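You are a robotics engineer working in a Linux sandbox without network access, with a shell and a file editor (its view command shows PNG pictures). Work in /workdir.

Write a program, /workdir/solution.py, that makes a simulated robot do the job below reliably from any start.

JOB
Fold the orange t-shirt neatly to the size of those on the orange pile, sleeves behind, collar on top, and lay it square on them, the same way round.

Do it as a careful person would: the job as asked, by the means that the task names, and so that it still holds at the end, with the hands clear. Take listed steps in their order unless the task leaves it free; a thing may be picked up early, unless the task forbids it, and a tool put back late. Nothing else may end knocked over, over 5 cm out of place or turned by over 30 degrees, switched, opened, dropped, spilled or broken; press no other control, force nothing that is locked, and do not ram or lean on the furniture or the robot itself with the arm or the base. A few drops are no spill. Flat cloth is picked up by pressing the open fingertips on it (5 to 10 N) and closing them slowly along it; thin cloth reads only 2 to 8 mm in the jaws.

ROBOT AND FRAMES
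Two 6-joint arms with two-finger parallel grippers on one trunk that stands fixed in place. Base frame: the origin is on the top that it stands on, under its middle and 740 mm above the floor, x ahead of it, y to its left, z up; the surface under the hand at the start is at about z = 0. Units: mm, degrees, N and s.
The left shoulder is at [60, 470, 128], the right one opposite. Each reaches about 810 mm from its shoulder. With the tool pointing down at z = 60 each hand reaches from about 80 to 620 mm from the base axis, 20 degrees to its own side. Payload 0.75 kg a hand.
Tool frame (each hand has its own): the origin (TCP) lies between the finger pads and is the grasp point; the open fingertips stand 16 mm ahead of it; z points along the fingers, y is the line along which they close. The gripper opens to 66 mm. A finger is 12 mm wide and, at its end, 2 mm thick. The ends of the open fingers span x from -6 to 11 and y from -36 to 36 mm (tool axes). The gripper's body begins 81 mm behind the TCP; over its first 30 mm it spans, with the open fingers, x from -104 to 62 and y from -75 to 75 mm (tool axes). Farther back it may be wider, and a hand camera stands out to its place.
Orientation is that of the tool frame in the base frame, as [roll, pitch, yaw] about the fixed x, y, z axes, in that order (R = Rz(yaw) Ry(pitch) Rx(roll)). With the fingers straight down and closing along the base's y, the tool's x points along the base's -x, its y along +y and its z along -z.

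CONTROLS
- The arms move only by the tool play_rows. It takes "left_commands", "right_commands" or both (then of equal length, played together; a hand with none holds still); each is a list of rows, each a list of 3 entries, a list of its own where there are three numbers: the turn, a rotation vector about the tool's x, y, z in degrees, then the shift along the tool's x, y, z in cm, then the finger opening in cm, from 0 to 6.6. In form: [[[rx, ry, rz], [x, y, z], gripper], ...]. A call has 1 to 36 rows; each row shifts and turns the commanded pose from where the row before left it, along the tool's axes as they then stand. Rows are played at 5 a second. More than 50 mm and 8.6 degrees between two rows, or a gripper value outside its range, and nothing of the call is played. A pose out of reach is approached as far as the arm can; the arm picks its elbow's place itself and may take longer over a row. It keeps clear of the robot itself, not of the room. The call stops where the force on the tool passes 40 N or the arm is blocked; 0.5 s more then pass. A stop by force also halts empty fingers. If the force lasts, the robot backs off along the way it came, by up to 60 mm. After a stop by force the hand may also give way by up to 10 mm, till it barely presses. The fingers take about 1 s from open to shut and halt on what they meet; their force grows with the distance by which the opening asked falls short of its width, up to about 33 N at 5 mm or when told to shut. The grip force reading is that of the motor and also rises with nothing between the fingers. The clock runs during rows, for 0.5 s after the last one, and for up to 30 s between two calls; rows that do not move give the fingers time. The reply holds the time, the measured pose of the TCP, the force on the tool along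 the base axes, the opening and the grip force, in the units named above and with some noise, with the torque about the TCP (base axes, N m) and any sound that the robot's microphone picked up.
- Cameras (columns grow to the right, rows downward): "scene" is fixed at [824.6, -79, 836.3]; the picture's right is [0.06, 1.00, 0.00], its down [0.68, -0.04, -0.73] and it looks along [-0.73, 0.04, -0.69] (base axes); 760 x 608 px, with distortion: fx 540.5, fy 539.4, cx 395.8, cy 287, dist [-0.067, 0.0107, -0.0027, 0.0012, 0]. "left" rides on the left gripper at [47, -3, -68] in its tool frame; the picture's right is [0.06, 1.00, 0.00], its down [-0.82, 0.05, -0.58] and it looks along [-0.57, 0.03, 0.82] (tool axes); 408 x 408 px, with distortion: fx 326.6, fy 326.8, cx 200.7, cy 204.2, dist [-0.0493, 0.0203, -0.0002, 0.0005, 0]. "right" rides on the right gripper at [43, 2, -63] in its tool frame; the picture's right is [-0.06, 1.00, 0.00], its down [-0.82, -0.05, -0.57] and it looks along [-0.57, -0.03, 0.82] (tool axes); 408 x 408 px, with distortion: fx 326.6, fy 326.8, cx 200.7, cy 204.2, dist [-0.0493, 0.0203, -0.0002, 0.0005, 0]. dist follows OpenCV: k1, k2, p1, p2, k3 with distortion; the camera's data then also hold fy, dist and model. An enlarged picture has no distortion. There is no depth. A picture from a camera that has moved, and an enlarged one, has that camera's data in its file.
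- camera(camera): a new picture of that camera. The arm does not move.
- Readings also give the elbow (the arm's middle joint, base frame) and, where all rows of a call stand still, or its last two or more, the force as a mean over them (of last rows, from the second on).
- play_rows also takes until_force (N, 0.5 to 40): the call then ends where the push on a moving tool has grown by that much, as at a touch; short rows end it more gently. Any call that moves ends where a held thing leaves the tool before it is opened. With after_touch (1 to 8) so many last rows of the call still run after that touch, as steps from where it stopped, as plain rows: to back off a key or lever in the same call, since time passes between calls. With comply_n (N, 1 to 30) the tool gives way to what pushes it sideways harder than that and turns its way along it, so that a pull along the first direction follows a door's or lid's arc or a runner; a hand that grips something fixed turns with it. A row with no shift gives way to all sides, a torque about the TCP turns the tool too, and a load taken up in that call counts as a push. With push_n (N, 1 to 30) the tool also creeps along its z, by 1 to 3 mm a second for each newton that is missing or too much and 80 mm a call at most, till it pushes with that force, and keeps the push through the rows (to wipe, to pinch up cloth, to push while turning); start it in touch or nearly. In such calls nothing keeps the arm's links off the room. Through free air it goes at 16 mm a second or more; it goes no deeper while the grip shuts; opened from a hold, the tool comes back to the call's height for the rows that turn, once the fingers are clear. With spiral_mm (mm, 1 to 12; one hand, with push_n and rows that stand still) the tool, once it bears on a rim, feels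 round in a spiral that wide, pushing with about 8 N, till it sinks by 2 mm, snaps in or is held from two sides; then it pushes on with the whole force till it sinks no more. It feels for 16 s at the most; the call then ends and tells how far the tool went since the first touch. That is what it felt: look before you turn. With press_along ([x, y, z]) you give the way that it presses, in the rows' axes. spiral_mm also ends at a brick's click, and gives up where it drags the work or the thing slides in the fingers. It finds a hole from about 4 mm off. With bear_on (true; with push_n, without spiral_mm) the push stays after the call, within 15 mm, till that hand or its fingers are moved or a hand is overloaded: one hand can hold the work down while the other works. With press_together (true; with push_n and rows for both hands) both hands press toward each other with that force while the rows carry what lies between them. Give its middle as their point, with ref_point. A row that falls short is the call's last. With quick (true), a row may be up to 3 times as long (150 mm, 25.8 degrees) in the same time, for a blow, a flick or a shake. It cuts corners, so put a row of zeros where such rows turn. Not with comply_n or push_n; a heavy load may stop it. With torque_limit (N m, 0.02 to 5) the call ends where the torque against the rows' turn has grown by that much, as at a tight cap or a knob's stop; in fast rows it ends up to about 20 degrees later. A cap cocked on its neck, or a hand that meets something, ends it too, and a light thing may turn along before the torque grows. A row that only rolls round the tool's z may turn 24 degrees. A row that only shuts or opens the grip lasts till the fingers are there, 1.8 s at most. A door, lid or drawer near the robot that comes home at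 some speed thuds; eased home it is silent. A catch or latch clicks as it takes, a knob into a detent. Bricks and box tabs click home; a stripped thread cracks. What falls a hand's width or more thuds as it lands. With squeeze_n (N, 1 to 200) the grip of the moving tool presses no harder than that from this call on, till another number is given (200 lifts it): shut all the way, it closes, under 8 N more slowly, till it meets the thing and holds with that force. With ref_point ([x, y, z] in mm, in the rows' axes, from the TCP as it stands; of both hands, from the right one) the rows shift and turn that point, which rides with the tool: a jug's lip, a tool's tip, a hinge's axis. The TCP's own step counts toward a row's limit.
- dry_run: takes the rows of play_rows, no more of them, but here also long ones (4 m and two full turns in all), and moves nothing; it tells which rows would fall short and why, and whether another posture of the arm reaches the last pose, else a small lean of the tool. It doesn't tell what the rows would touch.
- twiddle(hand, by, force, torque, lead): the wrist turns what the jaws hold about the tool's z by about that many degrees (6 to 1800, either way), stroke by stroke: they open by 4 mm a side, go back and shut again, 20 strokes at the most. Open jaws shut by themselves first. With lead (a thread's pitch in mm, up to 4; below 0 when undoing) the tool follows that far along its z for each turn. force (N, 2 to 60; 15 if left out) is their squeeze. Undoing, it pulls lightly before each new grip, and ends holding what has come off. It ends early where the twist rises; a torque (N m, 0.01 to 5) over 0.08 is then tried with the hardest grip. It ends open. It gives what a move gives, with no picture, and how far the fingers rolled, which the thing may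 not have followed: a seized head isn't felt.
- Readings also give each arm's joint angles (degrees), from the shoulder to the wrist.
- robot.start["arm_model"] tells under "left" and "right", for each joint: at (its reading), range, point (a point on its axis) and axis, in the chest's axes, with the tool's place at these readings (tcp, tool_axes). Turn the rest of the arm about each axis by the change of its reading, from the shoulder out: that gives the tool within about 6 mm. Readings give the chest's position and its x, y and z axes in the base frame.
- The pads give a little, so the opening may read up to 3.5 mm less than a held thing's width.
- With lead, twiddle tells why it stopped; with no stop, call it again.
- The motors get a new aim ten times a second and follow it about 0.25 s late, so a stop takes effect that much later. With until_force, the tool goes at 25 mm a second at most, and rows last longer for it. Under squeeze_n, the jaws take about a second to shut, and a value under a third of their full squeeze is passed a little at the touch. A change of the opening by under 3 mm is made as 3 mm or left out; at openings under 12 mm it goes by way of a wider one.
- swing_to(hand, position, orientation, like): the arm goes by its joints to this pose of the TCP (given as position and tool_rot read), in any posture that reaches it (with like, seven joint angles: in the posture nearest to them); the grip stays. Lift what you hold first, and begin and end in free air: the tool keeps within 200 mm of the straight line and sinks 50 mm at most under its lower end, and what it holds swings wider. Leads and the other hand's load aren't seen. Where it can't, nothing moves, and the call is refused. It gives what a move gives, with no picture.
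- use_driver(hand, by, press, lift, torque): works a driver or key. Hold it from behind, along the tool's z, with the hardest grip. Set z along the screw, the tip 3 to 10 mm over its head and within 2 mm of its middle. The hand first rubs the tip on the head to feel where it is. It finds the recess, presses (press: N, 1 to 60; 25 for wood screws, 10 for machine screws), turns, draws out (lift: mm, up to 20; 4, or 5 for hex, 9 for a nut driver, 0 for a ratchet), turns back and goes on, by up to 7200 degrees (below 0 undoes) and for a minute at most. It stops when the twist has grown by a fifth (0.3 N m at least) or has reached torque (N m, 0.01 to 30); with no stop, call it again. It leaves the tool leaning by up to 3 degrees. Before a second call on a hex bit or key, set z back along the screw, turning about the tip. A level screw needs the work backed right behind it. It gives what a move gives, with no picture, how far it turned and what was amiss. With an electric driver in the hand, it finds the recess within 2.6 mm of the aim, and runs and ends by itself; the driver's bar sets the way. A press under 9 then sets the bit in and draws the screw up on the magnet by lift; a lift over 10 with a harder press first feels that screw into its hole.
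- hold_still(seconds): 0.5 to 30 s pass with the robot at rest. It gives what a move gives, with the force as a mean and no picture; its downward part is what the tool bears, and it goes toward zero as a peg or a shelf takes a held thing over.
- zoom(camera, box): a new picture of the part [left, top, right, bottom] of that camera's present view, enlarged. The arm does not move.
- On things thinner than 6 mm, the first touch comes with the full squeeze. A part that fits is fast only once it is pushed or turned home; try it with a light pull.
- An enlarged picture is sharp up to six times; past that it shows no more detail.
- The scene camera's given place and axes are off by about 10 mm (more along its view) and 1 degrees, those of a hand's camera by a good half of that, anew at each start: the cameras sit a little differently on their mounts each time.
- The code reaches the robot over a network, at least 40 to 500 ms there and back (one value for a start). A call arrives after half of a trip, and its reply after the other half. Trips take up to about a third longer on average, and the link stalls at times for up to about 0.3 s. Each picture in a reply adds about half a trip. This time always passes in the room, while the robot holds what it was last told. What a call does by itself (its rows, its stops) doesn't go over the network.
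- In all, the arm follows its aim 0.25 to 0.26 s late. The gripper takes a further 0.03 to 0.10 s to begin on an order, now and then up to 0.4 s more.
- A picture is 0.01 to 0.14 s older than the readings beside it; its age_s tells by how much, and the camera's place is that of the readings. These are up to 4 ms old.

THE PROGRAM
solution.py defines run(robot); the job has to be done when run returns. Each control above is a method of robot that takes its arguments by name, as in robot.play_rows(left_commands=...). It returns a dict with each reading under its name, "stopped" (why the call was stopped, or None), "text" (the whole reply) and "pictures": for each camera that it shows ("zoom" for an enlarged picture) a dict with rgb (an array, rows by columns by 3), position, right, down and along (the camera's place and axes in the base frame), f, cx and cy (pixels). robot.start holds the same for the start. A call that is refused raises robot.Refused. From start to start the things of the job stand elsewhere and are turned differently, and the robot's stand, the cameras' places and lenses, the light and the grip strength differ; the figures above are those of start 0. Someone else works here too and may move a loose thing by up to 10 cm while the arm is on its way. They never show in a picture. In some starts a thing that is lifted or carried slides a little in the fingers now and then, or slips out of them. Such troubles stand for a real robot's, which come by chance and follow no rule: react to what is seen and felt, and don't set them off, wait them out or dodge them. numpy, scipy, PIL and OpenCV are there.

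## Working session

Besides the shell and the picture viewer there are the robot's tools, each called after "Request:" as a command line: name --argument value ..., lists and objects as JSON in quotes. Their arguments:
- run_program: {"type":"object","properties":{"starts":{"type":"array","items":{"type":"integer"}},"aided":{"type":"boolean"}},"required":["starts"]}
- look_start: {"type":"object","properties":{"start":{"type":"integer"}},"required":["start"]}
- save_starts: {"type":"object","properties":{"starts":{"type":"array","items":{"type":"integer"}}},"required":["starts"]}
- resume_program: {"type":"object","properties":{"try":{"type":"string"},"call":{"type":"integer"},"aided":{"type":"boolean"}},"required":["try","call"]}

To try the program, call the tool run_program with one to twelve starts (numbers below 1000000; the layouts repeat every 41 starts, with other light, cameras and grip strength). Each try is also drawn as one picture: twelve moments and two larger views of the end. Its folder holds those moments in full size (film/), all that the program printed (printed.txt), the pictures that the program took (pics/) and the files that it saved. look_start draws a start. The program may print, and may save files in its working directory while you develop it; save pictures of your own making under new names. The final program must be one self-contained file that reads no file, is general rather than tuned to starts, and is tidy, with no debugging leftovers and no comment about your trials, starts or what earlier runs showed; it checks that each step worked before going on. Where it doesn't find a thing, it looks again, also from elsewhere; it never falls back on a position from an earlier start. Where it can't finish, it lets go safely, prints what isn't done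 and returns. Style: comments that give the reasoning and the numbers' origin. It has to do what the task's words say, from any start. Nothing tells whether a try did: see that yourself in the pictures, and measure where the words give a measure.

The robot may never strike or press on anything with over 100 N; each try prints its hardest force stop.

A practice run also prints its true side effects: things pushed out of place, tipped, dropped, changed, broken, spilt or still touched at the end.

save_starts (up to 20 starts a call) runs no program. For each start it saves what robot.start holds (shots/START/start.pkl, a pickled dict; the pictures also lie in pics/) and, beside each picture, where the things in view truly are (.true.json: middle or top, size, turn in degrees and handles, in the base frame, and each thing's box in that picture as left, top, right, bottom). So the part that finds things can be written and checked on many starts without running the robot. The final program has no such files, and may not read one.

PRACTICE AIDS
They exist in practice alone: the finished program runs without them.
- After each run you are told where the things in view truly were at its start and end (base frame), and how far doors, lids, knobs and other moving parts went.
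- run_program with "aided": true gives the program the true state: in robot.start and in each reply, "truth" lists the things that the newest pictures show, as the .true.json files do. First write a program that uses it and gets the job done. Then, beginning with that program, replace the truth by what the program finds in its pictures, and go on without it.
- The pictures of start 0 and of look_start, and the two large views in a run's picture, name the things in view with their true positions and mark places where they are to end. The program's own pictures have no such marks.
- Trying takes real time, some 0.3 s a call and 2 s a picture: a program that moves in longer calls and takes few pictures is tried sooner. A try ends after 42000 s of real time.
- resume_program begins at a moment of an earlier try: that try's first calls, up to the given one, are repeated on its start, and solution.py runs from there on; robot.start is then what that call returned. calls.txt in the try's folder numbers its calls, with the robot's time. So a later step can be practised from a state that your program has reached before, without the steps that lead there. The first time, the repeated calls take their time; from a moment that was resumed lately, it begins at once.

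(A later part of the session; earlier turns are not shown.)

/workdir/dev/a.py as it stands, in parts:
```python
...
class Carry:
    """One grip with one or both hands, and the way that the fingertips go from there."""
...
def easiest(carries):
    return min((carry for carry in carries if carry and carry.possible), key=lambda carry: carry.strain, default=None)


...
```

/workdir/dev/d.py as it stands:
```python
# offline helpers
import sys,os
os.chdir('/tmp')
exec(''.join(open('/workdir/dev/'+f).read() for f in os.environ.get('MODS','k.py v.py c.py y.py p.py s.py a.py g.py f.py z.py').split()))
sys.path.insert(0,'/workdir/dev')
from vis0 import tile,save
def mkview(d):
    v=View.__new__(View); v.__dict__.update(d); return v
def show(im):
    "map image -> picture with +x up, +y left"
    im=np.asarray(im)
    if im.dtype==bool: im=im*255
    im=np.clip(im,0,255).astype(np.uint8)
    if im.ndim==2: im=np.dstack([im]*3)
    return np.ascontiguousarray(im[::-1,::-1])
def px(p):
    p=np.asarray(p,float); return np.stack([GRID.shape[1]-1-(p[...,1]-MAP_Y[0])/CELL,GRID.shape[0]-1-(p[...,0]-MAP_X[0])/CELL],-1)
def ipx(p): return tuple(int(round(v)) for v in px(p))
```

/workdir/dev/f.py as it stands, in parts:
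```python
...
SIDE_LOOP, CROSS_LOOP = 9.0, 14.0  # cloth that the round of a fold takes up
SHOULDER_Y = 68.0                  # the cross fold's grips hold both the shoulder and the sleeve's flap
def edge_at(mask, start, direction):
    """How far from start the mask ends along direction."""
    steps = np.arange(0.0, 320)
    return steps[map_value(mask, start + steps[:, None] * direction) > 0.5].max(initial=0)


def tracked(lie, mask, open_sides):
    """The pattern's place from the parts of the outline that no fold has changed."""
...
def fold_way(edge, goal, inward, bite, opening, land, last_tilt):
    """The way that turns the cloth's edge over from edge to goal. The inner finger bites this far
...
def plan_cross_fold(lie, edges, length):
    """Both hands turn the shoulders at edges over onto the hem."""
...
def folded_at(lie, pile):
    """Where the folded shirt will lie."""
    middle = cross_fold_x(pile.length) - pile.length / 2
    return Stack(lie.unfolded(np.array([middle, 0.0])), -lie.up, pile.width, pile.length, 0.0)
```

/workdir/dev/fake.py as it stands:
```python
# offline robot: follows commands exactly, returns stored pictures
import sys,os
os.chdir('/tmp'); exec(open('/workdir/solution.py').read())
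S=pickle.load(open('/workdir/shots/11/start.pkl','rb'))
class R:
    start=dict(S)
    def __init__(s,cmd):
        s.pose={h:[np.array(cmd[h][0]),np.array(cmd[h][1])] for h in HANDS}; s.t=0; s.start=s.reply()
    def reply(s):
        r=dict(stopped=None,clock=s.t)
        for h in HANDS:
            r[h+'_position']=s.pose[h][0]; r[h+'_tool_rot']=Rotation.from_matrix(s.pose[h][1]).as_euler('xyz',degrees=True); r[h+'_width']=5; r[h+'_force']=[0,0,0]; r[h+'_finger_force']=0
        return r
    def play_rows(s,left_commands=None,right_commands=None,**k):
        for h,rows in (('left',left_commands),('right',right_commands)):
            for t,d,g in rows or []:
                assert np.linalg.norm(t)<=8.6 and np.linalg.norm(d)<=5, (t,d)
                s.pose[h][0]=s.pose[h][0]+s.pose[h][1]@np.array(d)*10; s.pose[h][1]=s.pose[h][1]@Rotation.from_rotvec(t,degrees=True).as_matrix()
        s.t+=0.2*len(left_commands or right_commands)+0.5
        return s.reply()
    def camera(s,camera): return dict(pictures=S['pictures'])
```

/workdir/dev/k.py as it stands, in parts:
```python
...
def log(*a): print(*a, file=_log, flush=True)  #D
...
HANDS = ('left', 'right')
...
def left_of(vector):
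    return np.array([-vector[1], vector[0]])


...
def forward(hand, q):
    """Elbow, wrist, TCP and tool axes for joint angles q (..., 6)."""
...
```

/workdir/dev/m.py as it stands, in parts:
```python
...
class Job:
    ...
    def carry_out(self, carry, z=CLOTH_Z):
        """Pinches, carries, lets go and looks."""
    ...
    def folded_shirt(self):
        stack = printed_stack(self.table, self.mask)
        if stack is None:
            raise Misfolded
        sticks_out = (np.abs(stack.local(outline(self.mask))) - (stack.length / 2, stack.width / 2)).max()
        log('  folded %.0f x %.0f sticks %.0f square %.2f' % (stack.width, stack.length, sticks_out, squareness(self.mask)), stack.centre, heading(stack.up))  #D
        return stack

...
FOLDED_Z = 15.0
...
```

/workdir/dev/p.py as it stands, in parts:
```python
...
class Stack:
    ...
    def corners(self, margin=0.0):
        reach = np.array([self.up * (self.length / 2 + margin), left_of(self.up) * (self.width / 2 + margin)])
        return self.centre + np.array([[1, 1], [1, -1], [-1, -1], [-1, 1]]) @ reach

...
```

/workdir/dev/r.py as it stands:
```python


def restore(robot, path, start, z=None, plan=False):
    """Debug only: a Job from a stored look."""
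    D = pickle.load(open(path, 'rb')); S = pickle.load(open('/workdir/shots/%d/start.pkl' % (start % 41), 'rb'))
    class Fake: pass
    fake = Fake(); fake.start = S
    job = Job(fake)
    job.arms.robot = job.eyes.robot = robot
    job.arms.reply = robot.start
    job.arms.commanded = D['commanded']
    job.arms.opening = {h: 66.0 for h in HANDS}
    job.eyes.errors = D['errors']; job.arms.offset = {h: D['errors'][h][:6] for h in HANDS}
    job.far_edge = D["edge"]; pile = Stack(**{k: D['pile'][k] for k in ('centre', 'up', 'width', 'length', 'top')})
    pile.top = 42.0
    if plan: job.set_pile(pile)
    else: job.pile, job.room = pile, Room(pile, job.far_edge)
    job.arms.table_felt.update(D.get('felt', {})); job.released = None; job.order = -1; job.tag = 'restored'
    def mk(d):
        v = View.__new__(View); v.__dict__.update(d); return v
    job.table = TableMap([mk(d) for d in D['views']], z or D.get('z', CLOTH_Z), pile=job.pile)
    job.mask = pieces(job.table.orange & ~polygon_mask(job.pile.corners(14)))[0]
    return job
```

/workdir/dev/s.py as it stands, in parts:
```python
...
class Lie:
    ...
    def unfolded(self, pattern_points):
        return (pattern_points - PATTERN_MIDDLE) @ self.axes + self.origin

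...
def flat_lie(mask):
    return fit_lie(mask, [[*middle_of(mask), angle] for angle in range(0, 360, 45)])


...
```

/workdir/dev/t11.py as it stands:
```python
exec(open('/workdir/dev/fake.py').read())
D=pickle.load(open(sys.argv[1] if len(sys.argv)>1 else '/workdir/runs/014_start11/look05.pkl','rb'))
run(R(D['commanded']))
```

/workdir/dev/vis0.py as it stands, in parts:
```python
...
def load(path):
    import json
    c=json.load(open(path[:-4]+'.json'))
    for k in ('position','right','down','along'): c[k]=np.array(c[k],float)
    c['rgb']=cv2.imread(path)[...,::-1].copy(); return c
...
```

View /tmp/a.png

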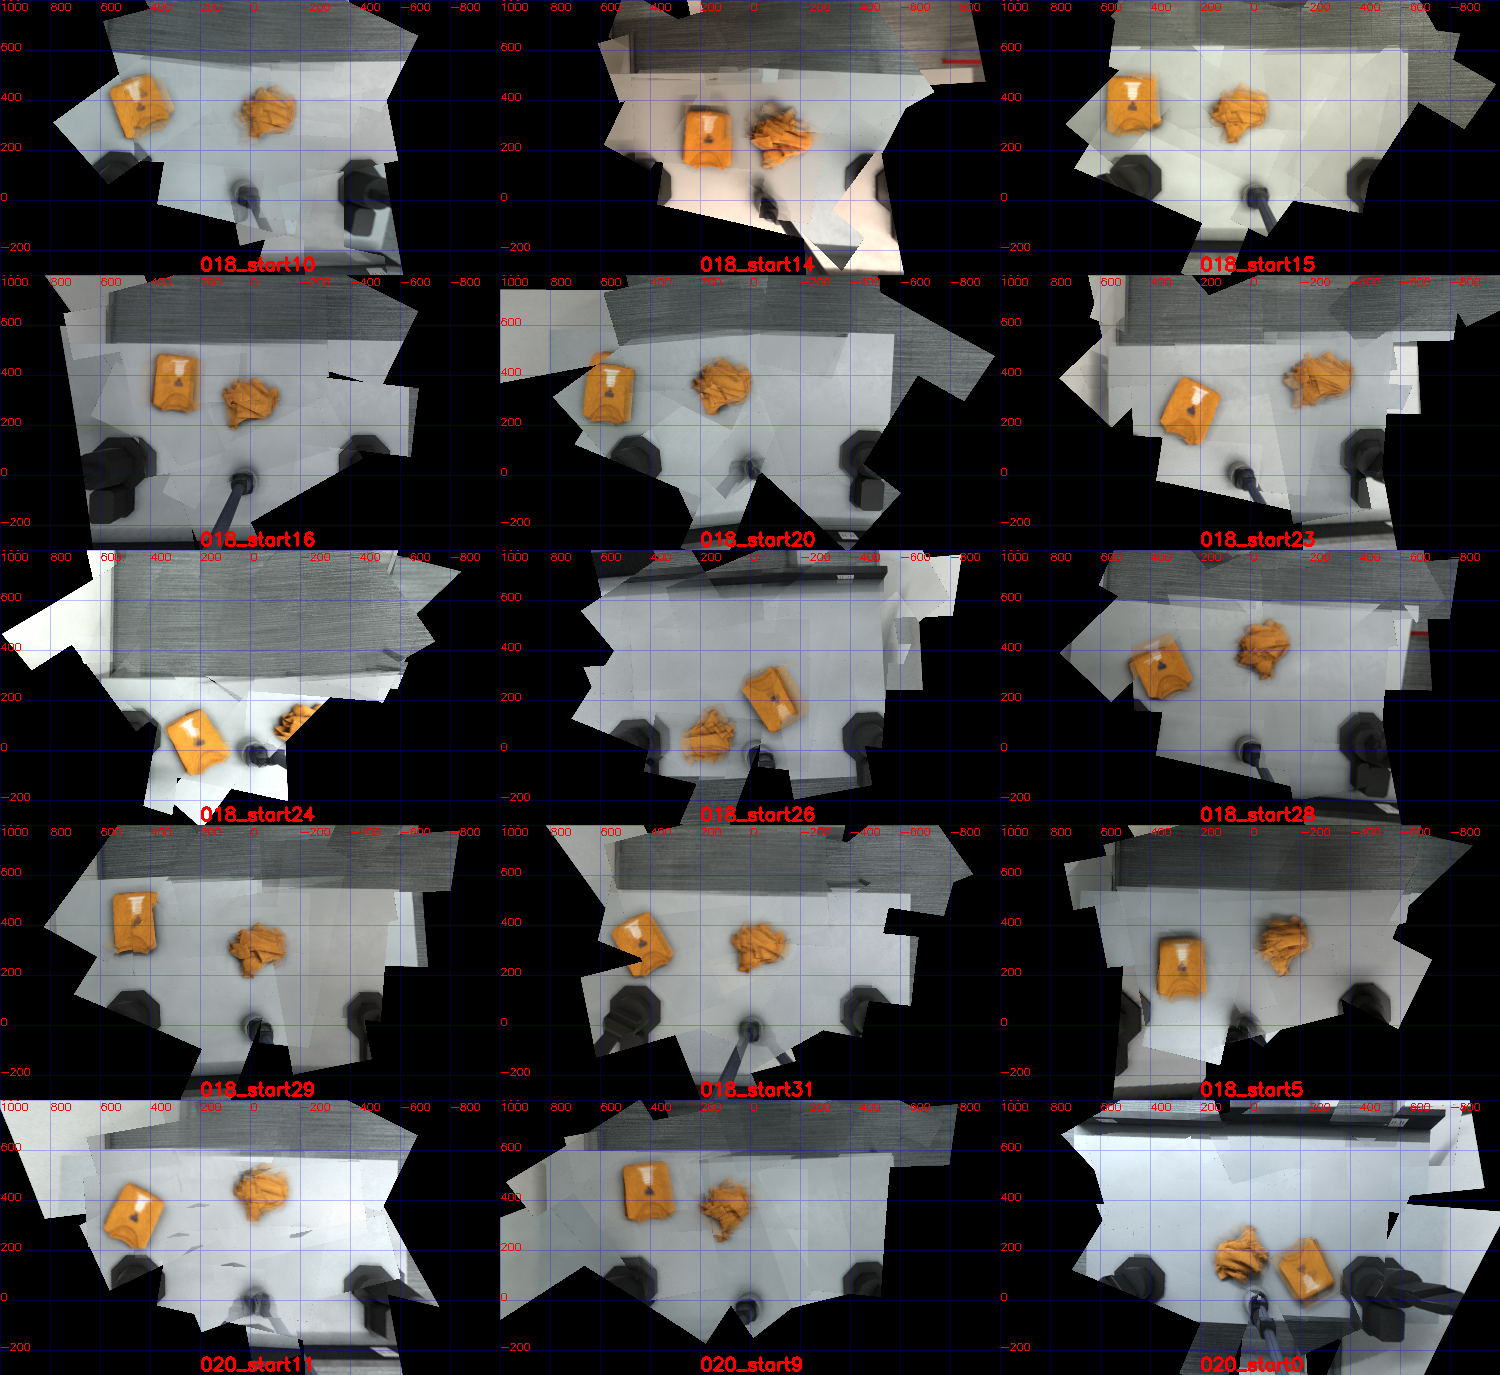

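```bash
cd /workdir/dev; cat looks.py brief.py; python brief.py 020 | cut -c1-150 | head -120
```

```text
exec(open('/workdir/dev/d.py').read())
import glob
def load_look(f,z=CLOTH_Z):
    D=pickle.load(open(f,'rb')); p=Stack(**{k:D['pile'][k] for k in ('centre','up','width','length','top')})
    return D,p,TableMap([mkview(d) for d in D['views']],z,pile=p)
def crop_look(f,half=150,scale=1.0):
    D,p,T=load_look(f); im=show(T.colour)
    m=pieces(T.orange&~polygon_mask(p.corners(14)))[0]
    for t in D['truth'] or []:
        if 'own_corners' in t:
            for k,c in enumerate(t['own_corners']): cv2.circle(im,ipx(c[:2]),3,(255,0,0) if k<2 else (0,0,255),-1)
            cv2.circle(im,ipx(t['neck'][:2]),3,(0,160,0),-1)
    for g in D.get('marks',[]): cv2.drawMarker(im,ipx(g),(0,0,0),cv2.MARKER_CROSS,8)
    o=outline(m); c=ipx((o.min(0)+o.max(0))/2)
    im=np.pad(im,((300,300),(300,300),(0,0)))[c[1]+300-half:c[1]+300+half,c[0]+300-half:c[0]+300+half].copy()
    im=cv2.resize(im,None,fx=scale,fy=scale,interpolation=cv2.INTER_AREA if scale<1 else cv2.INTER_CUBIC)
    cv2.putText(im,f.split('_start')[1].replace('/look',':')[:-4]+' %.0f'%(area(m)/1000),(3,14),0,.5,(255,0,0),1)
    return im
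if __name__=='__main__':
    run=sys.argv[1]; first=int(sys.argv[2]); n=int(sys.argv[3]); scale=float(sys.argv[4]); ims=[]
    ds=[f'/workdir/runs/{run}_start{s}' for s in sys.argv[5:]] or sorted(glob.glob(f'/workdir/runs/{run}_*'))
    for d in ds:
        fs=sorted(glob.glob(d+'/look*.pkl'))[first-1:first-1+n]
        ims+=[crop_look(f,160,scale) for f in fs]
        if n<8 and len(ds)>6: ims+=[np.zeros((10,10,3),np.uint8)]*(n-len(fs))
        else: ims+=[np.zeros((10,10,3),np.uint8)]*(-len(fs)%min(n,7))
    cols=n*max(1,int(1600/(320*scale*n))) if n<8 else 7
    save('/tmp/a.png',tile(ims,cols))
import sys,glob,re
run=sys.argv[1]
for d in ([f'/workdir/runs/{run}_start{s}' for s in sys.argv[2:]] or sorted(glob.glob(f'/workdir/runs/{run}_*'))):
    out=[]
    for l in open(d+'/log.txt'):
        w=l.split()
        if l.startswith('LOOK'): out.append('['+w[1]+']')
        elif l.startswith('CARRY'): out.append(w[1]+'('+''.join(h[0] for h in ('left','right') if h in l)+')')
        elif l.startswith('  area'): out.append(f'a{w[1]} m{w[3][1:]} f{w[5]}'+('' if w[7]=='None' else 'P')+' x'+w[w.index('flaws')+1])
        elif l.startswith('  side'): out.append('r%.0f'%float(w[4]))
        elif l.startswith(('BLOCKED','MISF','GIVE','order','  swap','  folded','  FINAL','  mid-look','  scooped','  NOTE')): out.append('<'+' '.join(l.split())[:60]+'>')
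    print(d.split('_')[-1]+':',' '.join(out)); print()
start0: <order -1> [1] a29 m.56 f0 x329 hang(r) [2] a42 m.59 f0P x188 hang(r) [3] a50 m.68 f0 x209 ends(lr) [4] a97 m.93 f1P x191 cuffs(lr) [5] a110 m

start1: <order 1> [1] a30 m.55 f0 x285 hang(r) [2] a52 m.70 f0 x190 hang(r) [3] a48 m.62 f0 x184 ends(lr) [4] a89 m.94 f0 x125 hem(lr) <BLOCKED the fi

start11: <order -1> [1] a29 m.55 f0 x266 hang(r) [2] a48 m.64 f0 x187 hang(r) [3] a56 m.70 f0 x178 ends(lr) [4] a100 m.86 f0 x189 cuffs(lr) [5] a107 m

start12: <order 1> [1] a29 m.46 f0 x391 hang(r) [2] a51 m.70 f0 x183 hang(r) [3] a46 m.61 f0 x232 hang(r) [4] a61 m.74 f0 x211 hang(r) [5] a60 m.77 f0

start14: <order -1> [1] a30 m.47 f0 x348 hang(r) [2] a47 m.65 f0 x189 hang(r) [3] a56 m.74 f0 x160 ends(lr)

start17: <order -1> [1] a29 m.47 f0 x283 hang(r) [2] a43 m.57 f0 x193 hang(r) [3] a48 m.64 f0 x199 ends(lr) [4] a97 m.92 f0 x180 cuffs(lr) [5] a108 m.

start20: <order -1> [1] a30 m.47 f0 x396 hang(l) [2] a44 m.63 f0 x190 hang(r) [3] a57 m.71 f0 x243 hang(r) [4] a50 m.68 f0 x177 hang(r) [5] a42 m.58 f

start27: <order -1> [1] a29 m.55 f0 x277 hang(l) [2] a45 m.60 f0 x252 hang(l) [3] a50 m.65 f0 x196 ends(lr) [4] a93 m.96 f0 x216 cuffs(lr) [5] a107 m.

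start35: <order -1> [1] a29 m.46 f0 x462 hang(r) [2] a42 m.61 f0 x210 hang(r) [3] a47 m.64 f0 x239 hang(r) [4] a57 m.70 f0 x177 ends(lr) [5] a95 m.97 

start5: <order -1> [1] a30 m.47 f0 x338 hang(r) [2] a48 m.65 f0 x182 hang(r) [3] a56 m.67 f0 x225 ends(lr) [4] a72 m.84 f0P x194 <swap? None None> dia

start8: <order -1> [1] a30 m.55 f0 x274 hang(l) [2] a46 m.63 f0 x175 hang(r) [3] a65 m.75 f0 x285 ends(lr) [4] a91 m.94 f0 x224 cuffs(lr) [5] a109 m.9

start9: <order 1> [1] a30 m.48 f0 x380 hang(r) [2] a42 m.59 f0 x185 hang(r) [3] a46 m.63 f0 x203 ends(lr) [4] a80 m.83 f1P x255 ends(lr) [5] a87 m.88 
```

```bash
cd /workdir/dev; python brief.py 020 | grep . | sed 's/<order -\?1> //' | cut -c1-700; OMP_NUM_THREADS=1 python looks.py 020 3 7 0.68 0 11 17 27 35 8 9 1
```

```text
start0: [1] a29 m.56 f0 x329 hang(r) [2] a42 m.59 f0P x188 hang(r) [3] a50 m.68 f0 x209 ends(lr) [4] a97 m.93 f1P x191 cuffs(lr) [5] a110 m.96 f1P x119 hem(lr) [6] a132 m.94 f-1 x32 hem(lr) <BLOCKED stopped in row 3 (left hand): the force on the tool > [7] a133 m.95 f-1 x30 hem(lr) [8] a132 m.93 f-1 x20 r189 side+1slv(l) [9] r104 r155 side+1hem(l) [10] r76 r197 side-1slv(l) <BLOCKED the fingers caught no cloth> [11] r161 side-1slv(l) [12] r89 r133 side-1hem(r) [13] r126 side-1hem(l) <BLOCKED left hand out of reach, approached as far as the arm> [14] r87 <MISFOLDED>
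start1: [1] a30 m.55 f0 x285 hang(r) [2] a52 m.70 f0 x190 hang(r) [3] a48 m.62 f0 x184 ends(lr) [4] a89 m.94 f0 x125 hem(lr) <BLOCKED the fingers caught no cloth> [5] a89 m.92 f0 x140 hem(lr)
start11: [1] a29 m.55 f0 x266 hang(r) [2] a48 m.64 f0 x187 hang(r) [3] a56 m.70 f0 x178 ends(lr) [4] a100 m.86 f0 x189 cuffs(lr) [5] a107 m.96 f0 x128 hem(lr) [6] a137 m.94 f1P x12 <swap? 112.0331292876066 None> hem(lr) [7] a126 m.92 f-1 x35 <swap? 120.70130222770347 None> hem(lr) [8] a120 m.90 f-1 x49 <swap? 115.17443081577939 None> hem(lr) [9] a126 m.92 f-1 x41 cuffs(lr) [10] a112 m.94 f1P x104 <swap? 111.86911542358489 None> hem(lr) [11] a129 m.93 f-1 x34 <swap? 117.61498905711322 None> hem(lr) [12] a132 m.92 f-1 x22 r199 side+1slv(r) [13] r70 r130 side+1hem(r) [14] r68 r200 side-1slv(l) [15] r51 r92 <MISFOLDED>
start12: [1] a29 m.46 f0 x391 hang(r) [2] a51 m.70 f0 x183 hang(r) [3] a46 m.61 f0 x232 hang(r) [4] a61 m.74 f0 x211 hang(r) [5] a60 m.77 f0 x249 ends(lr) [6] a95 m.91 f0 x218 cuffs(lr) [7] a112 m.96 f0 x110 hem(lr) [8] a126 m.90 f1P x10 <swap? None None> <swap? None None> diag(lr) [9] a98 m.95 f1P x211 cuffs(lr) [10] a107 m.96 f0 x127 hem(lr) [11] a123 m.89 f1P x30 <swap? None 36.862600865236686> swap(lr) [12] a70 m.80 f0 x194 hem(lr) [13] a120 m.91 f-1 x66 hem(lr) [14] a122 m.93 f-1 x69 cuffs(lr) [15] a90 m.85 f0P x152 <swap? None None> cuffs(lr) [16] a66 m.73 f0 x278 ends(lr) [17] a95 m.94 f1P x211 cuffs(lr) [18] a115 m.94 f1P x102 <GIVE UP too many tries>
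start14: [1] a30 m.47 f0 x348 hang(r) [2] a47 m.65 f0 x189 hang(r) [3] a56 m.74 f0 x160 ends(lr)
start17: [1] a29 m.47 f0 x283 hang(r) [2] a43 m.57 f0 x193 hang(r) [3] a48 m.64 f0 x199 ends(lr) [4] a97 m.92 f0 x180 cuffs(lr) [5] a108 m.96 f0 x119 hem(lr) [6] a127 m.88 f-1 x32 hem(lr) [7] a134 m.95 f-1 x20 r224 side+1slv(l) [8] r104 r143 <MISFOLDED>
start20: [1] a30 m.47 f0 x396 hang(l) [2] a44 m.63 f0 x190 hang(r) [3] a57 m.71 f0 x243 hang(r) [4] a50 m.68 f0 x177 hang(r) [5] a42 m.58 f0 x250 hang(r) [6] a43 m.61 f0 x182 hang(r) [7] a53 m.64 f0P x260 ends(lr)
start27: [1] a29 m.55 f0 x277 hang(l) [2] a45 m.60 f0 x252 hang(l) [3] a50 m.65 f0 x196 ends(lr) [4] a93 m.96 f0 x216 cuffs(lr) [5] a107 m.95 f0 x124 hem(lr) [6] a124 m.89 f0P x70 <swap? None None> hem(lr) [7] a110 m.86 f0 x72 hem(lr) [8] a115 m.90 f0 x74 hem(lr) [9] a111 m.90 f0 x95 cuffs(lr) <BLOCKED stopped in row 13 (right hand): the held thing left > [10] a26 m.43 f0 x392 hang(l) [11] a30 m.55 f0 x318 hang(l) [12] a56 m.70 f0 x183 ends(lr) [13] a71 m.87 f0 x170 ends(lr) <BLOCKED stopped in row 1 (left hand): the force on the tool > [14] a72 m.88 f0 x166 ends(lr) [15] a88 m.91 f0 x235 cuffs(lr) [16] a108 m.94 f0 x121 hem(lr) [17] a131 m.93 f1P x9 <swap? None None> <swap? None None> diag(
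start35: [1] a29 m.46 f0 x462 hang(r) [2] a42 m.61 f0 x210 hang(r) [3] a47 m.64 f0 x239 hang(r) [4] a57 m.70 f0 x177 ends(lr) [5] a95 m.97 f1P x215 cuffs(lr) [6] a105 m.96 f0 x128 hem(lr) [7] a137 m.96 f1P x7 <swap? None 51.320269996883084> swap(lr) [8] a94 m.91 f0 x153 hem(lr) [9] a132 m.92 f-1 x19 r183 side+1slv(l) [10] r102 r105 side+1hem(l) [11] r59 r196 side-1slv(l) [12] r94 r146 side-1hem(l) [13] r79 <MISFOLDED>
start5: [1] a30 m.47 f0 x338 hang(r) [2] a48 m.65 f0 x182 hang(r) [3] a56 m.67 f0 x225 ends(lr) [4] a72 m.84 f0P x194 <swap? None None> diag(lr) [5] a87 m.92 f0 x228 cuffs(lr) [6] a107 m.96 f0 x121 hem(lr) [7] a122 m.90 f-1 x51 hem(lr) <BLOCKED left hand out of reach, approached as far as the arm> [8] a121 m.90 f-1 x58 hem(lr) <BLOCKED left hand out of reach, approached as far as the arm> [9] a121 m.90 f-1 x60 hem(lr) <BLOCKED left hand out of reach, approached as far as the arm> [10] a121 m.90 f-1 x59 cuffs(lr) [11] a107 m.94 f0 x127 hem(lr) [12] a126 m.93 f-1 x40 hem(lr) [13] a125 m.91 f-1 x45 hem(lr) [14] a127 m.93 f-1 x56 hem(lr) <BLOCKED left hand out of reach, approached as far as the 
start8: [1] a30 m.55 f0 x274 hang(l) [2] a46 m.63 f0 x175 hang(r) [3] a65 m.75 f0 x285 ends(lr) [4] a91 m.94 f0 x224 cuffs(lr) [5] a109 m.96 f0 x119 hem(lr) [6] a139 m.94 f1P x7 <swap? None None> <swap? None 40.80378599831863> swap(lr) [7] a95 m.89 f0 x142 hem(lr) [8] a132 m.92 f-1 x17 r190 side+1slv(l) [9] r101 r141 side+1hem(l) [10] r47 r174 side-1slv(r) [11] r111 r126 side-1hem(r) [12] r63 cross(lr) [13] <folded 186 x 213 sticks 7 square 0.88 [162.3 13.4] 177.34819> [14] tow248(l) <scooped 5.3 grip local [-42.3 -50.8] [-48.6 -69.1] 247.5> [15] <mid-look off 6.4 gone 280 (array([321.2, 294.4]), array([-1.> [16] <FINAL off [ 4.8 -26. ] turn -21.3>
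start9: [1] a30 m.48 f0 x380 hang(r) [2] a42 m.59 f0 x185 hang(r) [3] a46 m.63 f0 x203 ends(lr) [4] a80 m.83 f1P x255 ends(lr) [5] a87 m.88 f1P x234 cuffs(lr) [6] a103 m.95 f0 x137 hem(lr) [7] a139 m.95 f-1 x15 r160 side+1hem(l) [8] r67 r166 side+1slv(l) [9] r97 r159 side-1hem(r) [10] r114 side-1hem(l) <BLOCKED the fingers caught no cloth> [11] r123 side-1hem(l) [12] <MISFOLDED>
```

View /tmp/a.png

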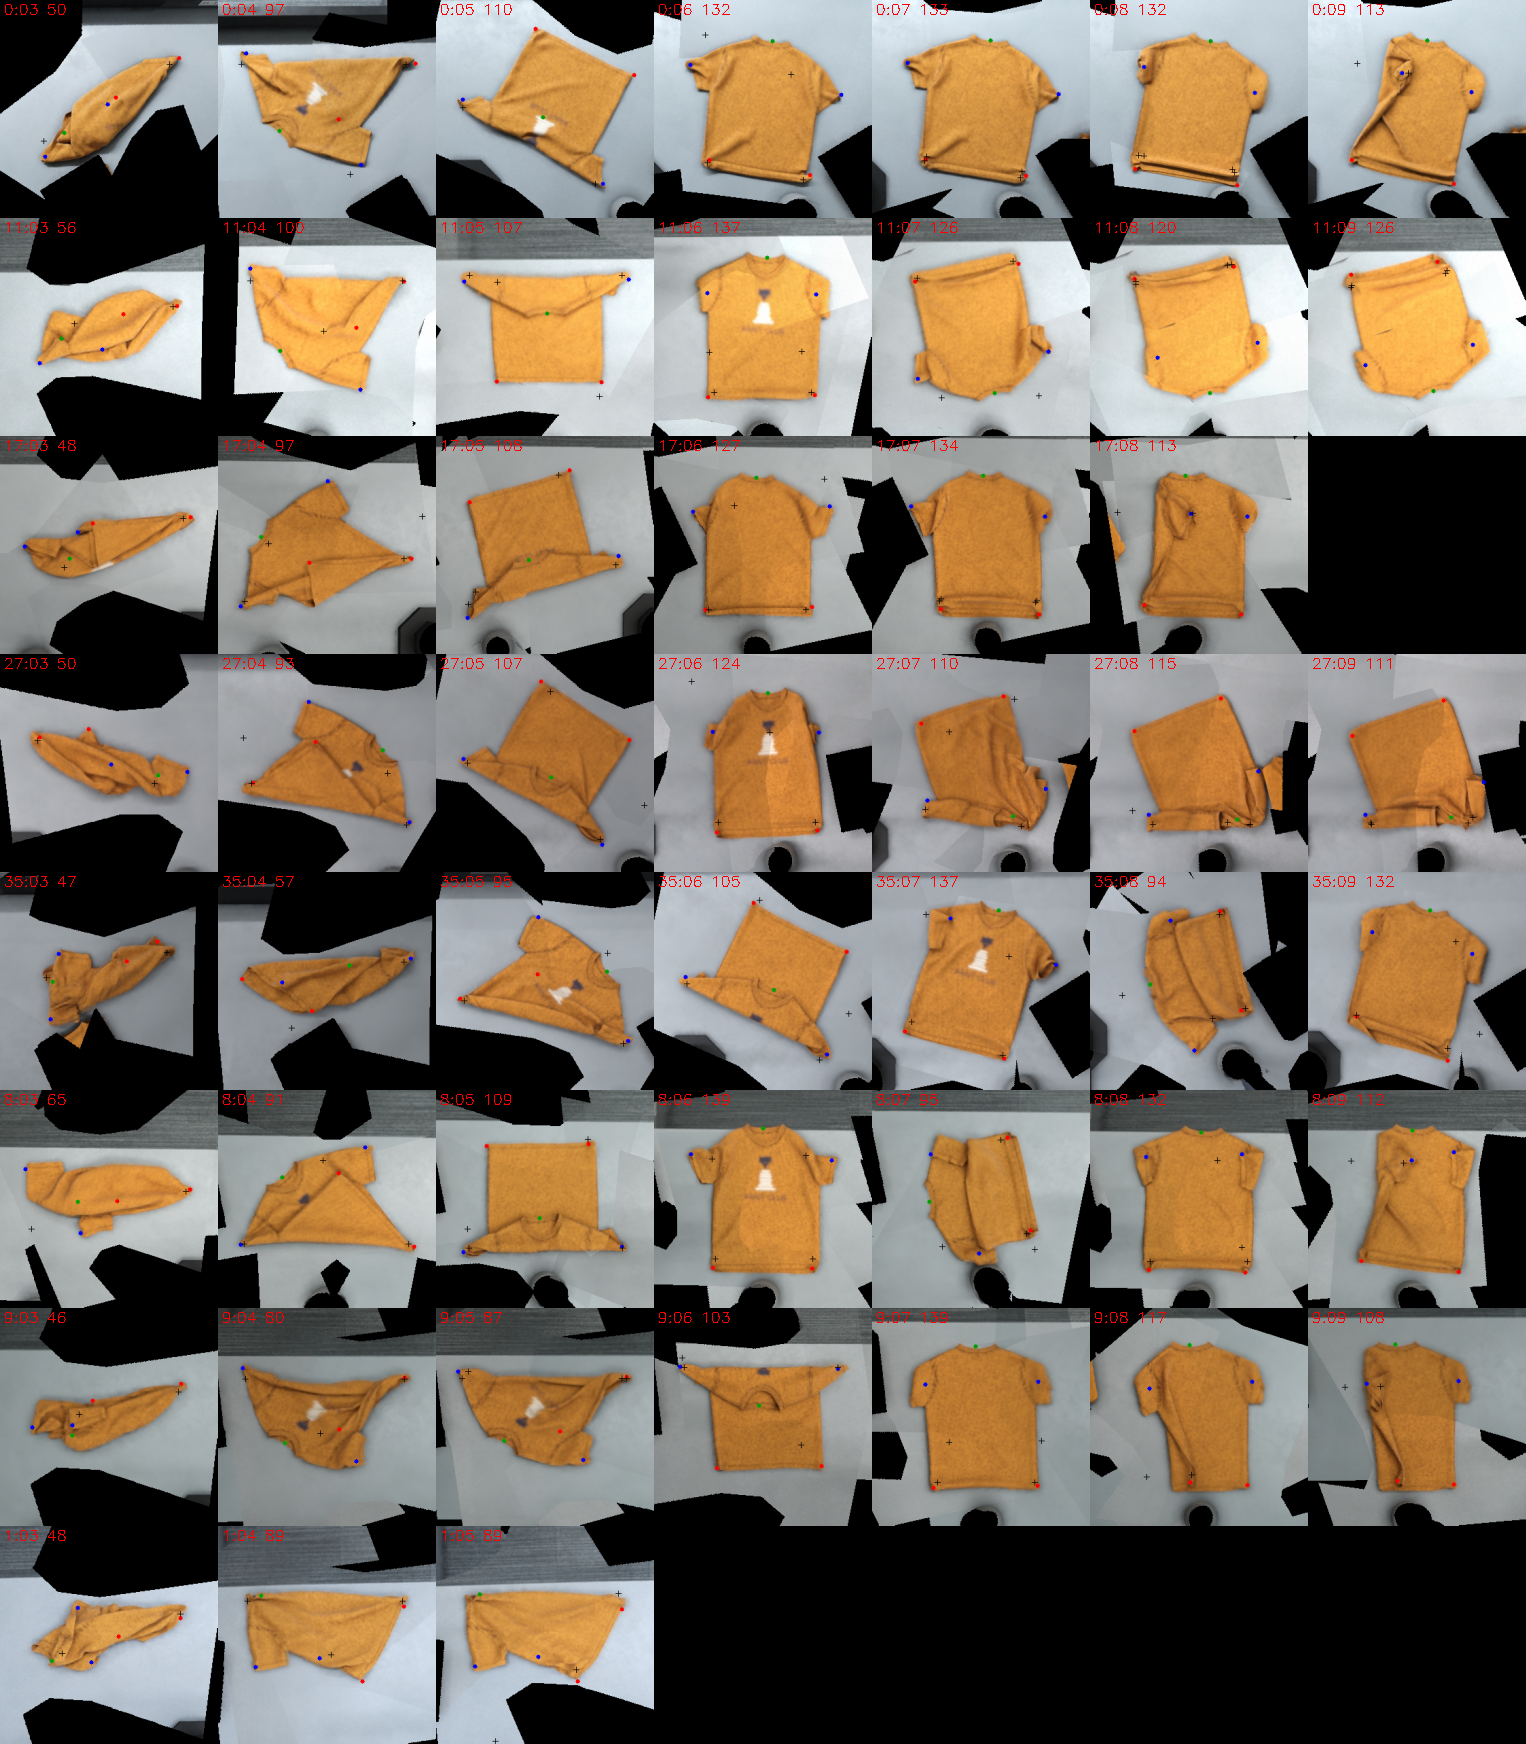

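```bash
cd /workdir/dev; sed -n 1,28p big.py; OMP_NUM_THREADS=1 python big.py 1.8 270 6 020_start8:8,9,10,11,12,13 020_start0:8,9,10,12,13,14 020_start35:9,10,11,12,13 020_start17:8 020_start9:7,8,9,10,11,12 020_start11:12,13,14,15 014_start11:2,4
```

```text
exec(open('/workdir/dev/looks.py').read().split("if __name__")[0])
def fine(f,centre=None,half=270,cell=0.7,z=CLOTH_Z):
    D=pickle.load(open(f,'rb')); vs=[mkview(d) for d in D['views']]
    if centre is None:
        _,p,T=load_look(f); o=outline(pieces(T.orange&~polygon_mask(p.corners(14)))[0]); centre=(o.min(0)+o.max(0))/2
    P=lifted(plane_grid((-half,half),(-half,half),cell)+centre,z); acc=0; W=1e-9
    for v in vs:
        r=distance(P,v.position); w=((v.sample(v.unhidden().astype(np.float32),P)>0.99)*((v.position[2]-z)/r)**8*(400/r)**2)**3
        acc=acc+w[...,None]*v.sample(v.rgb,P); W=W+w
    im=show(acc/W[...,None])
    q=lambda p:tuple(int(a) for a in (im.shape[0]-1-(np.array(p[:2])-centre+half)/cell)[::-1])
    for t in D['truth'] or []:
        if 'own_corners' in t:
            for k,c in enumerate(t['own_corners']): cv2.circle(im,q(c),3,(255,0,0) if k<2 else (0,0,255),-1)
            cv2.circle(im,q(t['neck']),3,(0,160,0),-1)
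    for g in D.get('marks',[]): cv2.drawMarker(im,q(g),(0,0,0),cv2.MARKER_CROSS,8)
    cv2.putText(im,f.split('runs/')[1][:-4],(3,14),0,.5,(255,0,0),1)
    return im
if __name__=='__main__':
    # big.py cell half cols RUN_startS:look ...
    cell,half,cols=float(sys.argv[1]),float(sys.argv[2]),int(sys.argv[3]); ims=[]
    for a in sys.argv[4:]:
        d,ns=a.split(':')
        for n in ns.split(','):
            if n=='p':
                for f in sorted(glob.glob(f'/workdir/runs/{d}/pilelook*.pkl')): ims.append(fine(f,pickle.load(open(f,'rb'))['pile']['centre'],half,cell,55.))
            else: ims.append(fine(f'/workdir/runs/{d}/look{int(n):02d}.pkl',None,half,cell))
    save('/tmp/a.png',tile(ims,cols))
```

View /tmp/a.png

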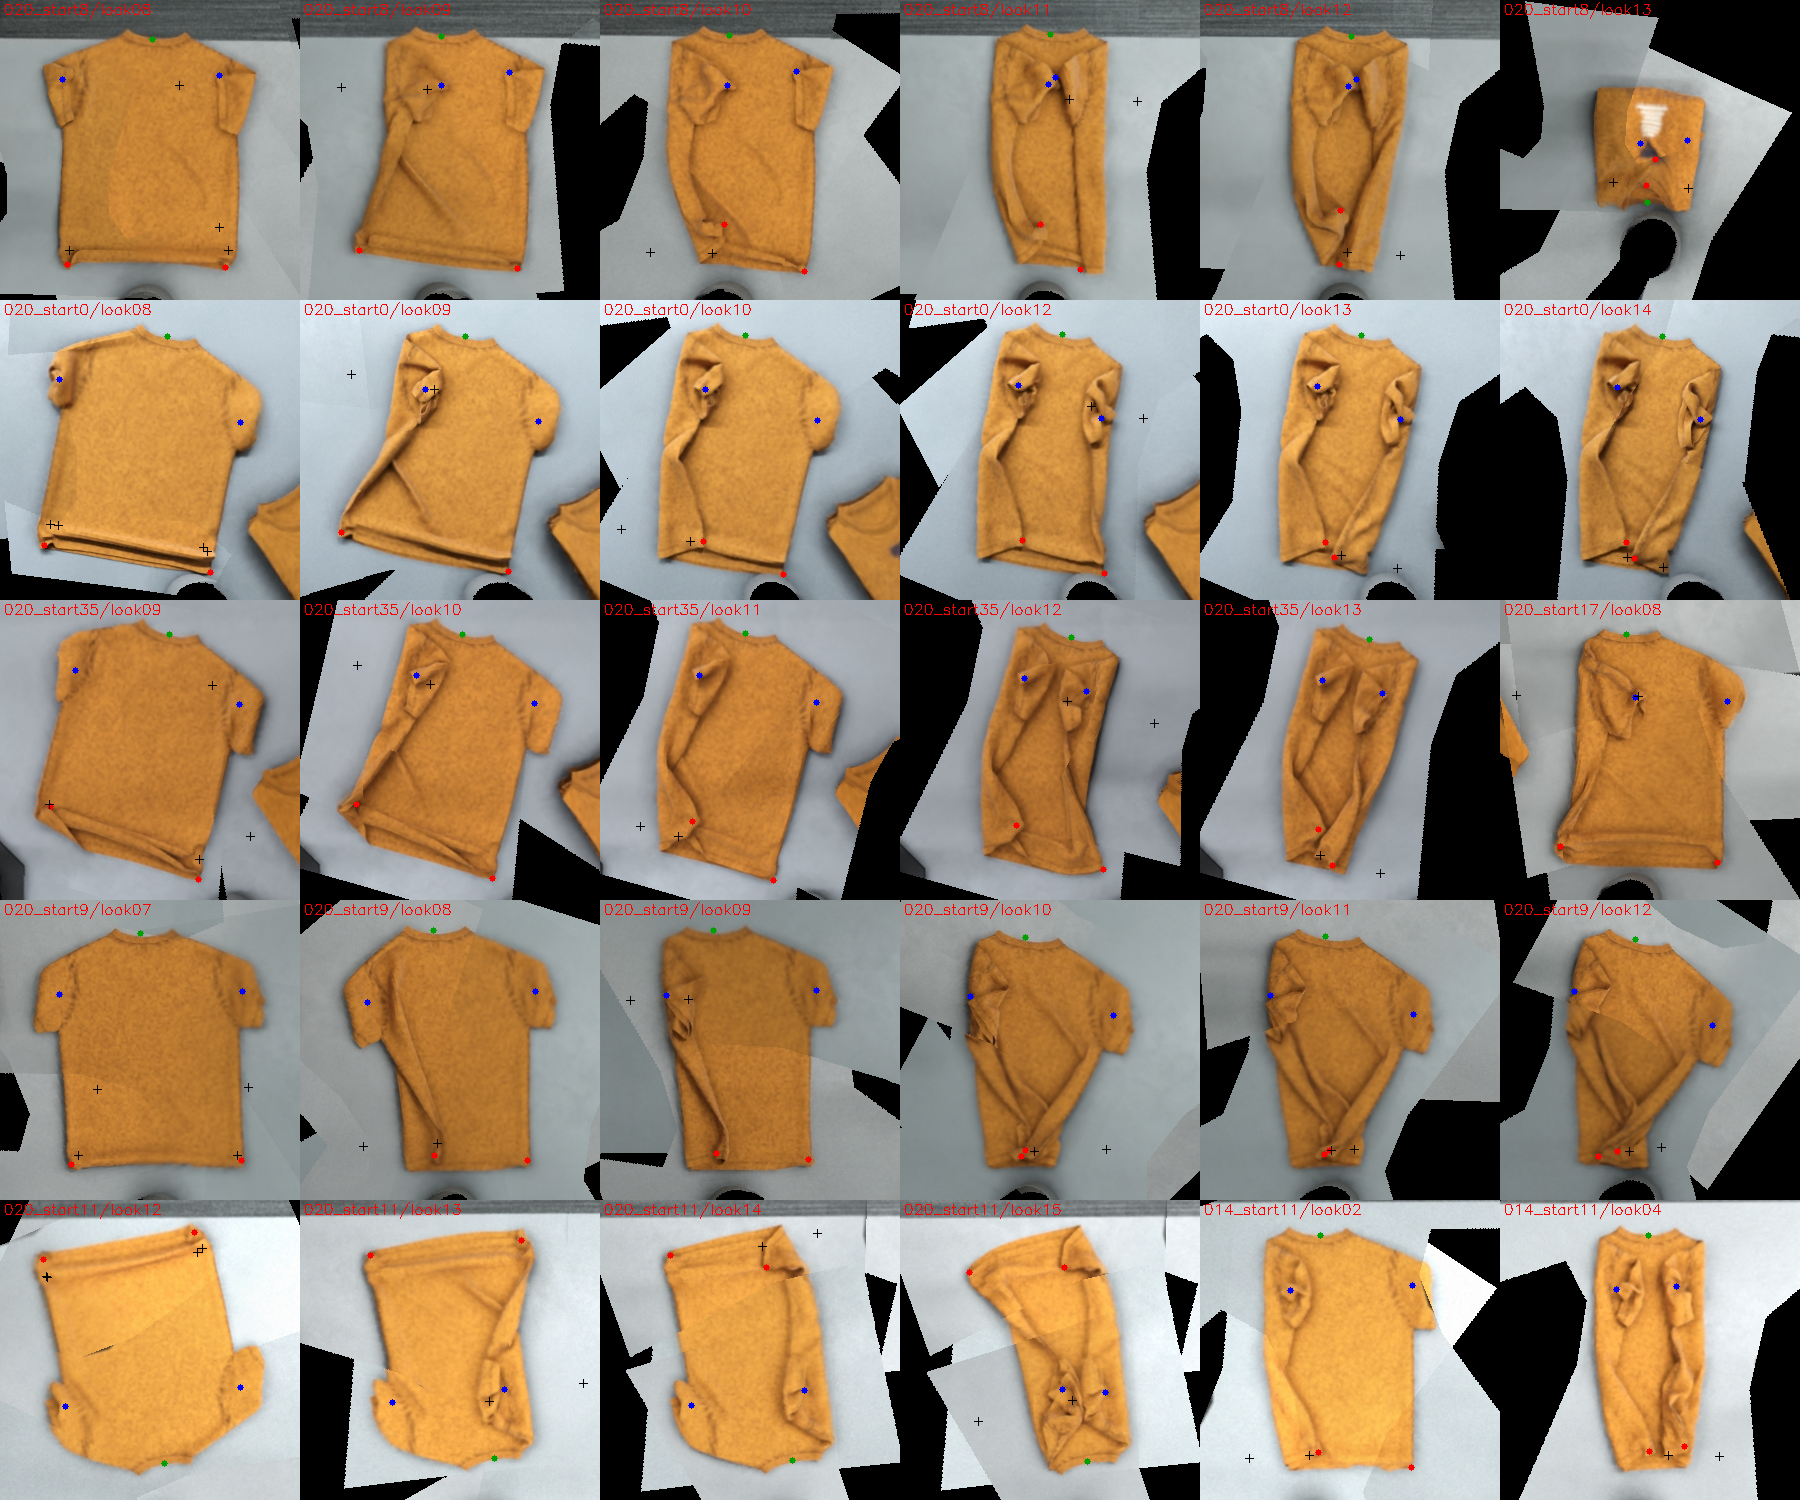

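```bash
cd /workdir/dev; cat > e20.py <<'EOF'


def plan_side2(lie, mask, side, lines):
    out = side * left_of(lie.up)
    best = []
    for sleeve_tilt in (-50.0, -25.0, 0.0):
        ways = []
        for (x, line), tilt in zip(lines, (-45.0, sleeve_tilt)):
            spine = lie.unfolded(np.array([x, 0.0]))
            reach = edge_at(mask, spine, out)
            ways.append(fold_way(spine + reach * out, spine + (2 * line + SIDE_LOOP - reach) * out, -out, 25.0, 36.0, 14.0, tilt))
        carry = easiest(Carry(dict(zip(hands, ways)), 36.0, 22.0, (0, 25, -25, 45, -45)) for hands in (HANDS, HANDS[::-1]))
        if carry:
            carry.strain += (50 + sleeve_tilt) / 500
            best.append(carry)
    return easiest(best)


def show_plan(carry):
    for h in carry.paths:
        axes = forward(h, carry.paths[h][1:])[3]
        log(h, carry.strain, '\n', np.c_[carry.ways[h], carry.paths[h][1:], 100 * axes[:, :, 2]])


def run(robot):
    job = restore(robot, '/workdir/runs/014_start11/look01.pkl' if False else '/workdir/runs/013_start11/look01.pkl', 11)
    job.pile.width, job.pile.length = 186.0, 226.0
    lie = tracked(flat_lie(job.mask), job.mask, (1, -1))
    log('NOTE', lie.origin, lie.angle)
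    for side in (1, -1):
        carry = plan_side2(lie, job.mask, side, ((40.0, 86.0), (305.0, 96.0)))
        show_plan(carry)
        job.tag = 'side'
        job.carry_out(carry)
        lie = tracked(lie, job.mask, (-1,) if side == 1 else ())
        log('NOTE', lie.origin, lie.angle, [[edge_at(job.mask, lie.unfolded(np.array([x, 0.0])), s * left_of(lie.up)) for x in (30, 120, 210, 300, 370)] for s in (1, -1)])
    feet = [lie.unfolded(np.array([200.0, side * SHOULDER_Y])) for side in (1, -1)]
    carry = plan_cross_fold(lie, [foot + edge_at(job.mask, foot, lie.up) * lie.up for foot in feet], job.pile.length)
    show_plan(carry)
    carry.footprint = folded_at(lie, job.pile).corners()
    job.carry_out(carry, FOLDED_Z)
    job.folded_shirt()
EOF
./build.sh k.py v.py c.py y.py p.py s.py a.py g.py f.py z.py u.py w.py m.py r.py e12lib.py e20.py; rm -f /tmp/log.txt; OMP_NUM_THREADS=1 python t11.py /workdir/runs/013_start11/look01.pkl 2>&1 | tail -3; grep -v "play\|glide" /tmp/log.txt | cut -c1-200 | head -40
```

```text
2247 ../solution.py
  File "<string>", line 2237, in run
  File "<string>", line 2225, in show_plan
AttributeError: 'NoneType' object has no attribute 'paths'
NOTE [337.1 -20.9] 1.2143519472203679
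right 0.4880356246004872 
 [[ 156.4  127.7    0.  -178.8    0.     0.    83.6   58.4   35.8   -8.5   80.5   58.4   15.6    7.7  -98.5]
 [ 156.8  109.7   25.3 -178.8    0.    -0.    81.8   54.5   38.1   -4.1   84.6   55.9    7.8    3.8  -99.6]
 [ 157.2   91.9   47.1 -178.8    0.    -0.    80.    51.5   39.6    0.    88.9   53.8    0.     0.  -100. ]
 [ 157.8   65.3   56.6 -178.8    0.   -13.5   76.    33.8   71.2    9.6   64.9   46.5  -10.3   20.9  -97.2]
 [ 158.3   38.6   44.2 -178.8    0.   -31.5   69.8   23.9   96.2   34.2   42.4   21.5  -23.1   46.9  -85.3]
 [ 158.8   17.2   23.9 -178.8    0.   -45.    64.4   22.8  110.4   68.7   36.6  -16.1  -31.2   63.4  -70.7]
 [ 158.7   20.8   14.  -178.8    0.   -45.    64.6   24.5  109.9   70.3   36.   -17.9  -31.2   63.4  -70.7]]
left 0.4880356246004872 
 [[ 420.6  171.3    0.  -178.8    0.     0.   -39.4   30.8   87.     0.    62.2  -40.6    0.    -0.  -100. ]
 [ 421.   153.4   35.1 -178.8    0.     0.   -41.1   30.1   80.8    0.    69.1  -42.3   -0.     0.  -100. ]
 [ 421.6  124.4   68.1 -178.8    0.     0.   -43.5   32.    70.9    0.    77.1  -44.7   -0.     0.  -100. ]
 [ 422.5   80.9   81.8 -178.8    0.     0.   -46.8   38.9   56.2    0.    84.9  -48.    -0.     0.  -100. ]
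 [ 423.4   37.4   62.4 -178.8    0.     0.   -49.8   49.4   40.6    0.    90.   -51.    -0.     0.  -100. ]
 [ 424.2    2.6   29.5 -178.8    0.     0.   -50.3   52.4   41.6   -4.4   80.6  -51.     0.3  -12.2  -99.3]
 [ 424.     8.4   14.  -178.8    0.     0.   -53.    54.7   39.9    4.1   82.5  -54.7    8.7    0.2  -99.6]]
CARRY side 0.49 {'right': (array([ 156.4,  127.7,    0. , -178.8]), array([ 158.7,   20.8,   14. , -178.8])), 'left': (array([ 420.6,  171.3,    0. , -178.8]), array([ 424. ,    8.4,   14. , -178.8]))
pinched [('right', array([155.6, 122.8,  -3. ]), array([156.4, 127.7,  -0. ]), 5), ('left', array([416.7, 174.5,  -3. ]), array([420.6, 171.3,   0. ]), 5)]
LOOK 1 side 3 t 29.000000000000007 []
NOTE [ 451.3 -201.3] 92.92136806934104 [[np.float64(0.0), np.float64(0.0), np.float64(0.0), np.float64(30.0), np.float64(77.0)], [np.float64(0.0), np.float64(0.0), np.float64(0.0), np.float64(67.0), n
```

```bash
cd /workdir/dev; cat > /tmp/t.py <<'EOF'
exec(open('/workdir/dev/fake.py').read())
D=pickle.load(open('/workdir/runs/013_start11/look01.pkl','rb'))
job=restore(R(D['commanded']),'/workdir/runs/013_start11/look01.pkl',11)
lie = tracked(flat_lie(job.mask), job.mask, (1, -1))
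show_plan(plan_side2(lie, job.mask, -1, ((40.0, 86.0), (305.0, 96.0))))
EOF
rm /tmp/log.txt; OMP_NUM_THREADS=1 python /tmp/t.py; cat /tmp/log.txt
```

```text
left 0.9133619776272816 
 [[ 162.8 -174.2    0.     1.2    0.     0.   -86.2   58.3   39.1   18.4   64.8  -47.7   30.5  -29.2  -90.6]
 [ 162.5 -156.2   23.9    1.2    0.    -0.   -81.9   54.    40.8    4.1   69.2  -39.9   10.5  -26.4  -95.9]
 [ 162.1 -140.    44.1    1.2    0.    -0.   -80.5   52.8   38.4    0.4   76.6  -37.4    4.2  -20.7  -97.7]
 [ 161.6 -115.7   53.     1.2    0.   -13.5  -75.9   50.1   42.2  -11.6   80.6  -30.9  -16.2  -16.9  -97.2]
 [ 161.1  -91.4   41.6    1.2    0.   -31.5  -69.4   38.2   71.6  -33.    59.9  -11.4  -36.2  -37.7  -85.3]
 [ 160.7  -72.    23.1    1.2    0.   -45.   -64.4   36.5   85.4  -54.7   54.2   11.5  -48.9  -51.   -70.7]
 [ 160.7  -75.2   14.     1.2    0.   -45.   -64.5   37.9   84.7  -55.1   53.7   12.2  -48.9  -51.   -70.7]]
right 0.9133619776272816 
 [[ 428.5 -201.6    0.     1.2    0.     0.    35.9   28.7   90.6    0.    60.7   34.7    0.     0.  -100. ]
 [ 428.1 -183.6   32.     1.2    0.    -0.    37.7   27.8   85.3    0.    66.8   36.5   -0.    -0.  -100. ]
 [ 427.6 -158.2   61.4    1.2    0.    -0.    40.1   28.7   77.8    0.    73.4   38.9   -0.    -0.  -100. ]
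 [ 426.8 -120.1   73.6    1.2    0.    -7.5   45.7   37.8   60.1   -5.3   87.4   45.     0.3  -13.   -99.1]
 [ 425.9  -82.    56.5    1.2    0.   -17.5   52.4   51.2   40.4  -15.    98.8   49.5    9.3  -29.8  -95. ]
 [ 425.3  -51.5   27.7    1.2    0.   -25.    55.8   57.5   34.3  -18.7   96.8   52.1   18.   -30.1  -93.7]
 [ 425.4  -56.6   14.     1.2    0.   -25.    55.5   56.1   39.6  -18.6   93.    53.1   18.   -30.1  -93.7]]
```

Request:
resume_program --try "013_start11" --call 170 --aided true

```text
start 11: the program ran to its end; ended at 476 s after 45 calls; force stops 0; side effects: none; picture: runs/030_start11/film.png
truly, at the start (base frame, mm): orange t-shirt middle [423.0, -30.0, 28.0], its own corners (two of the hem, then the upper outer ends) [[484.0, -54.0, 2.0], [464.0, 36.0, 2.0], [437.0, 66.0, 1.0], [459.0, -116.0, 1.0]], the middle of its top edge [326.0, 0.0, 2.0], 21% lying open; folded orange t-shirt middle [316.0, 475.0, 31.0], turned 63.0 degrees; folded orange t-shirt middle [323.0, 476.0, 10.0], turned 61.0 degrees
truly, at the end (base frame, mm): orange t-shirt middle [193.0, -18.0, 18.0], its own corners (two of the hem, then the upper outer ends) [[152.0, -109.0, 15.0], [121.0, -16.0, 20.0], [219.0, 53.0, 15.0], [200.0, -89.0, 14.0]], the middle of its top edge [78.0, -9.0, 2.0], 24% lying open
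```

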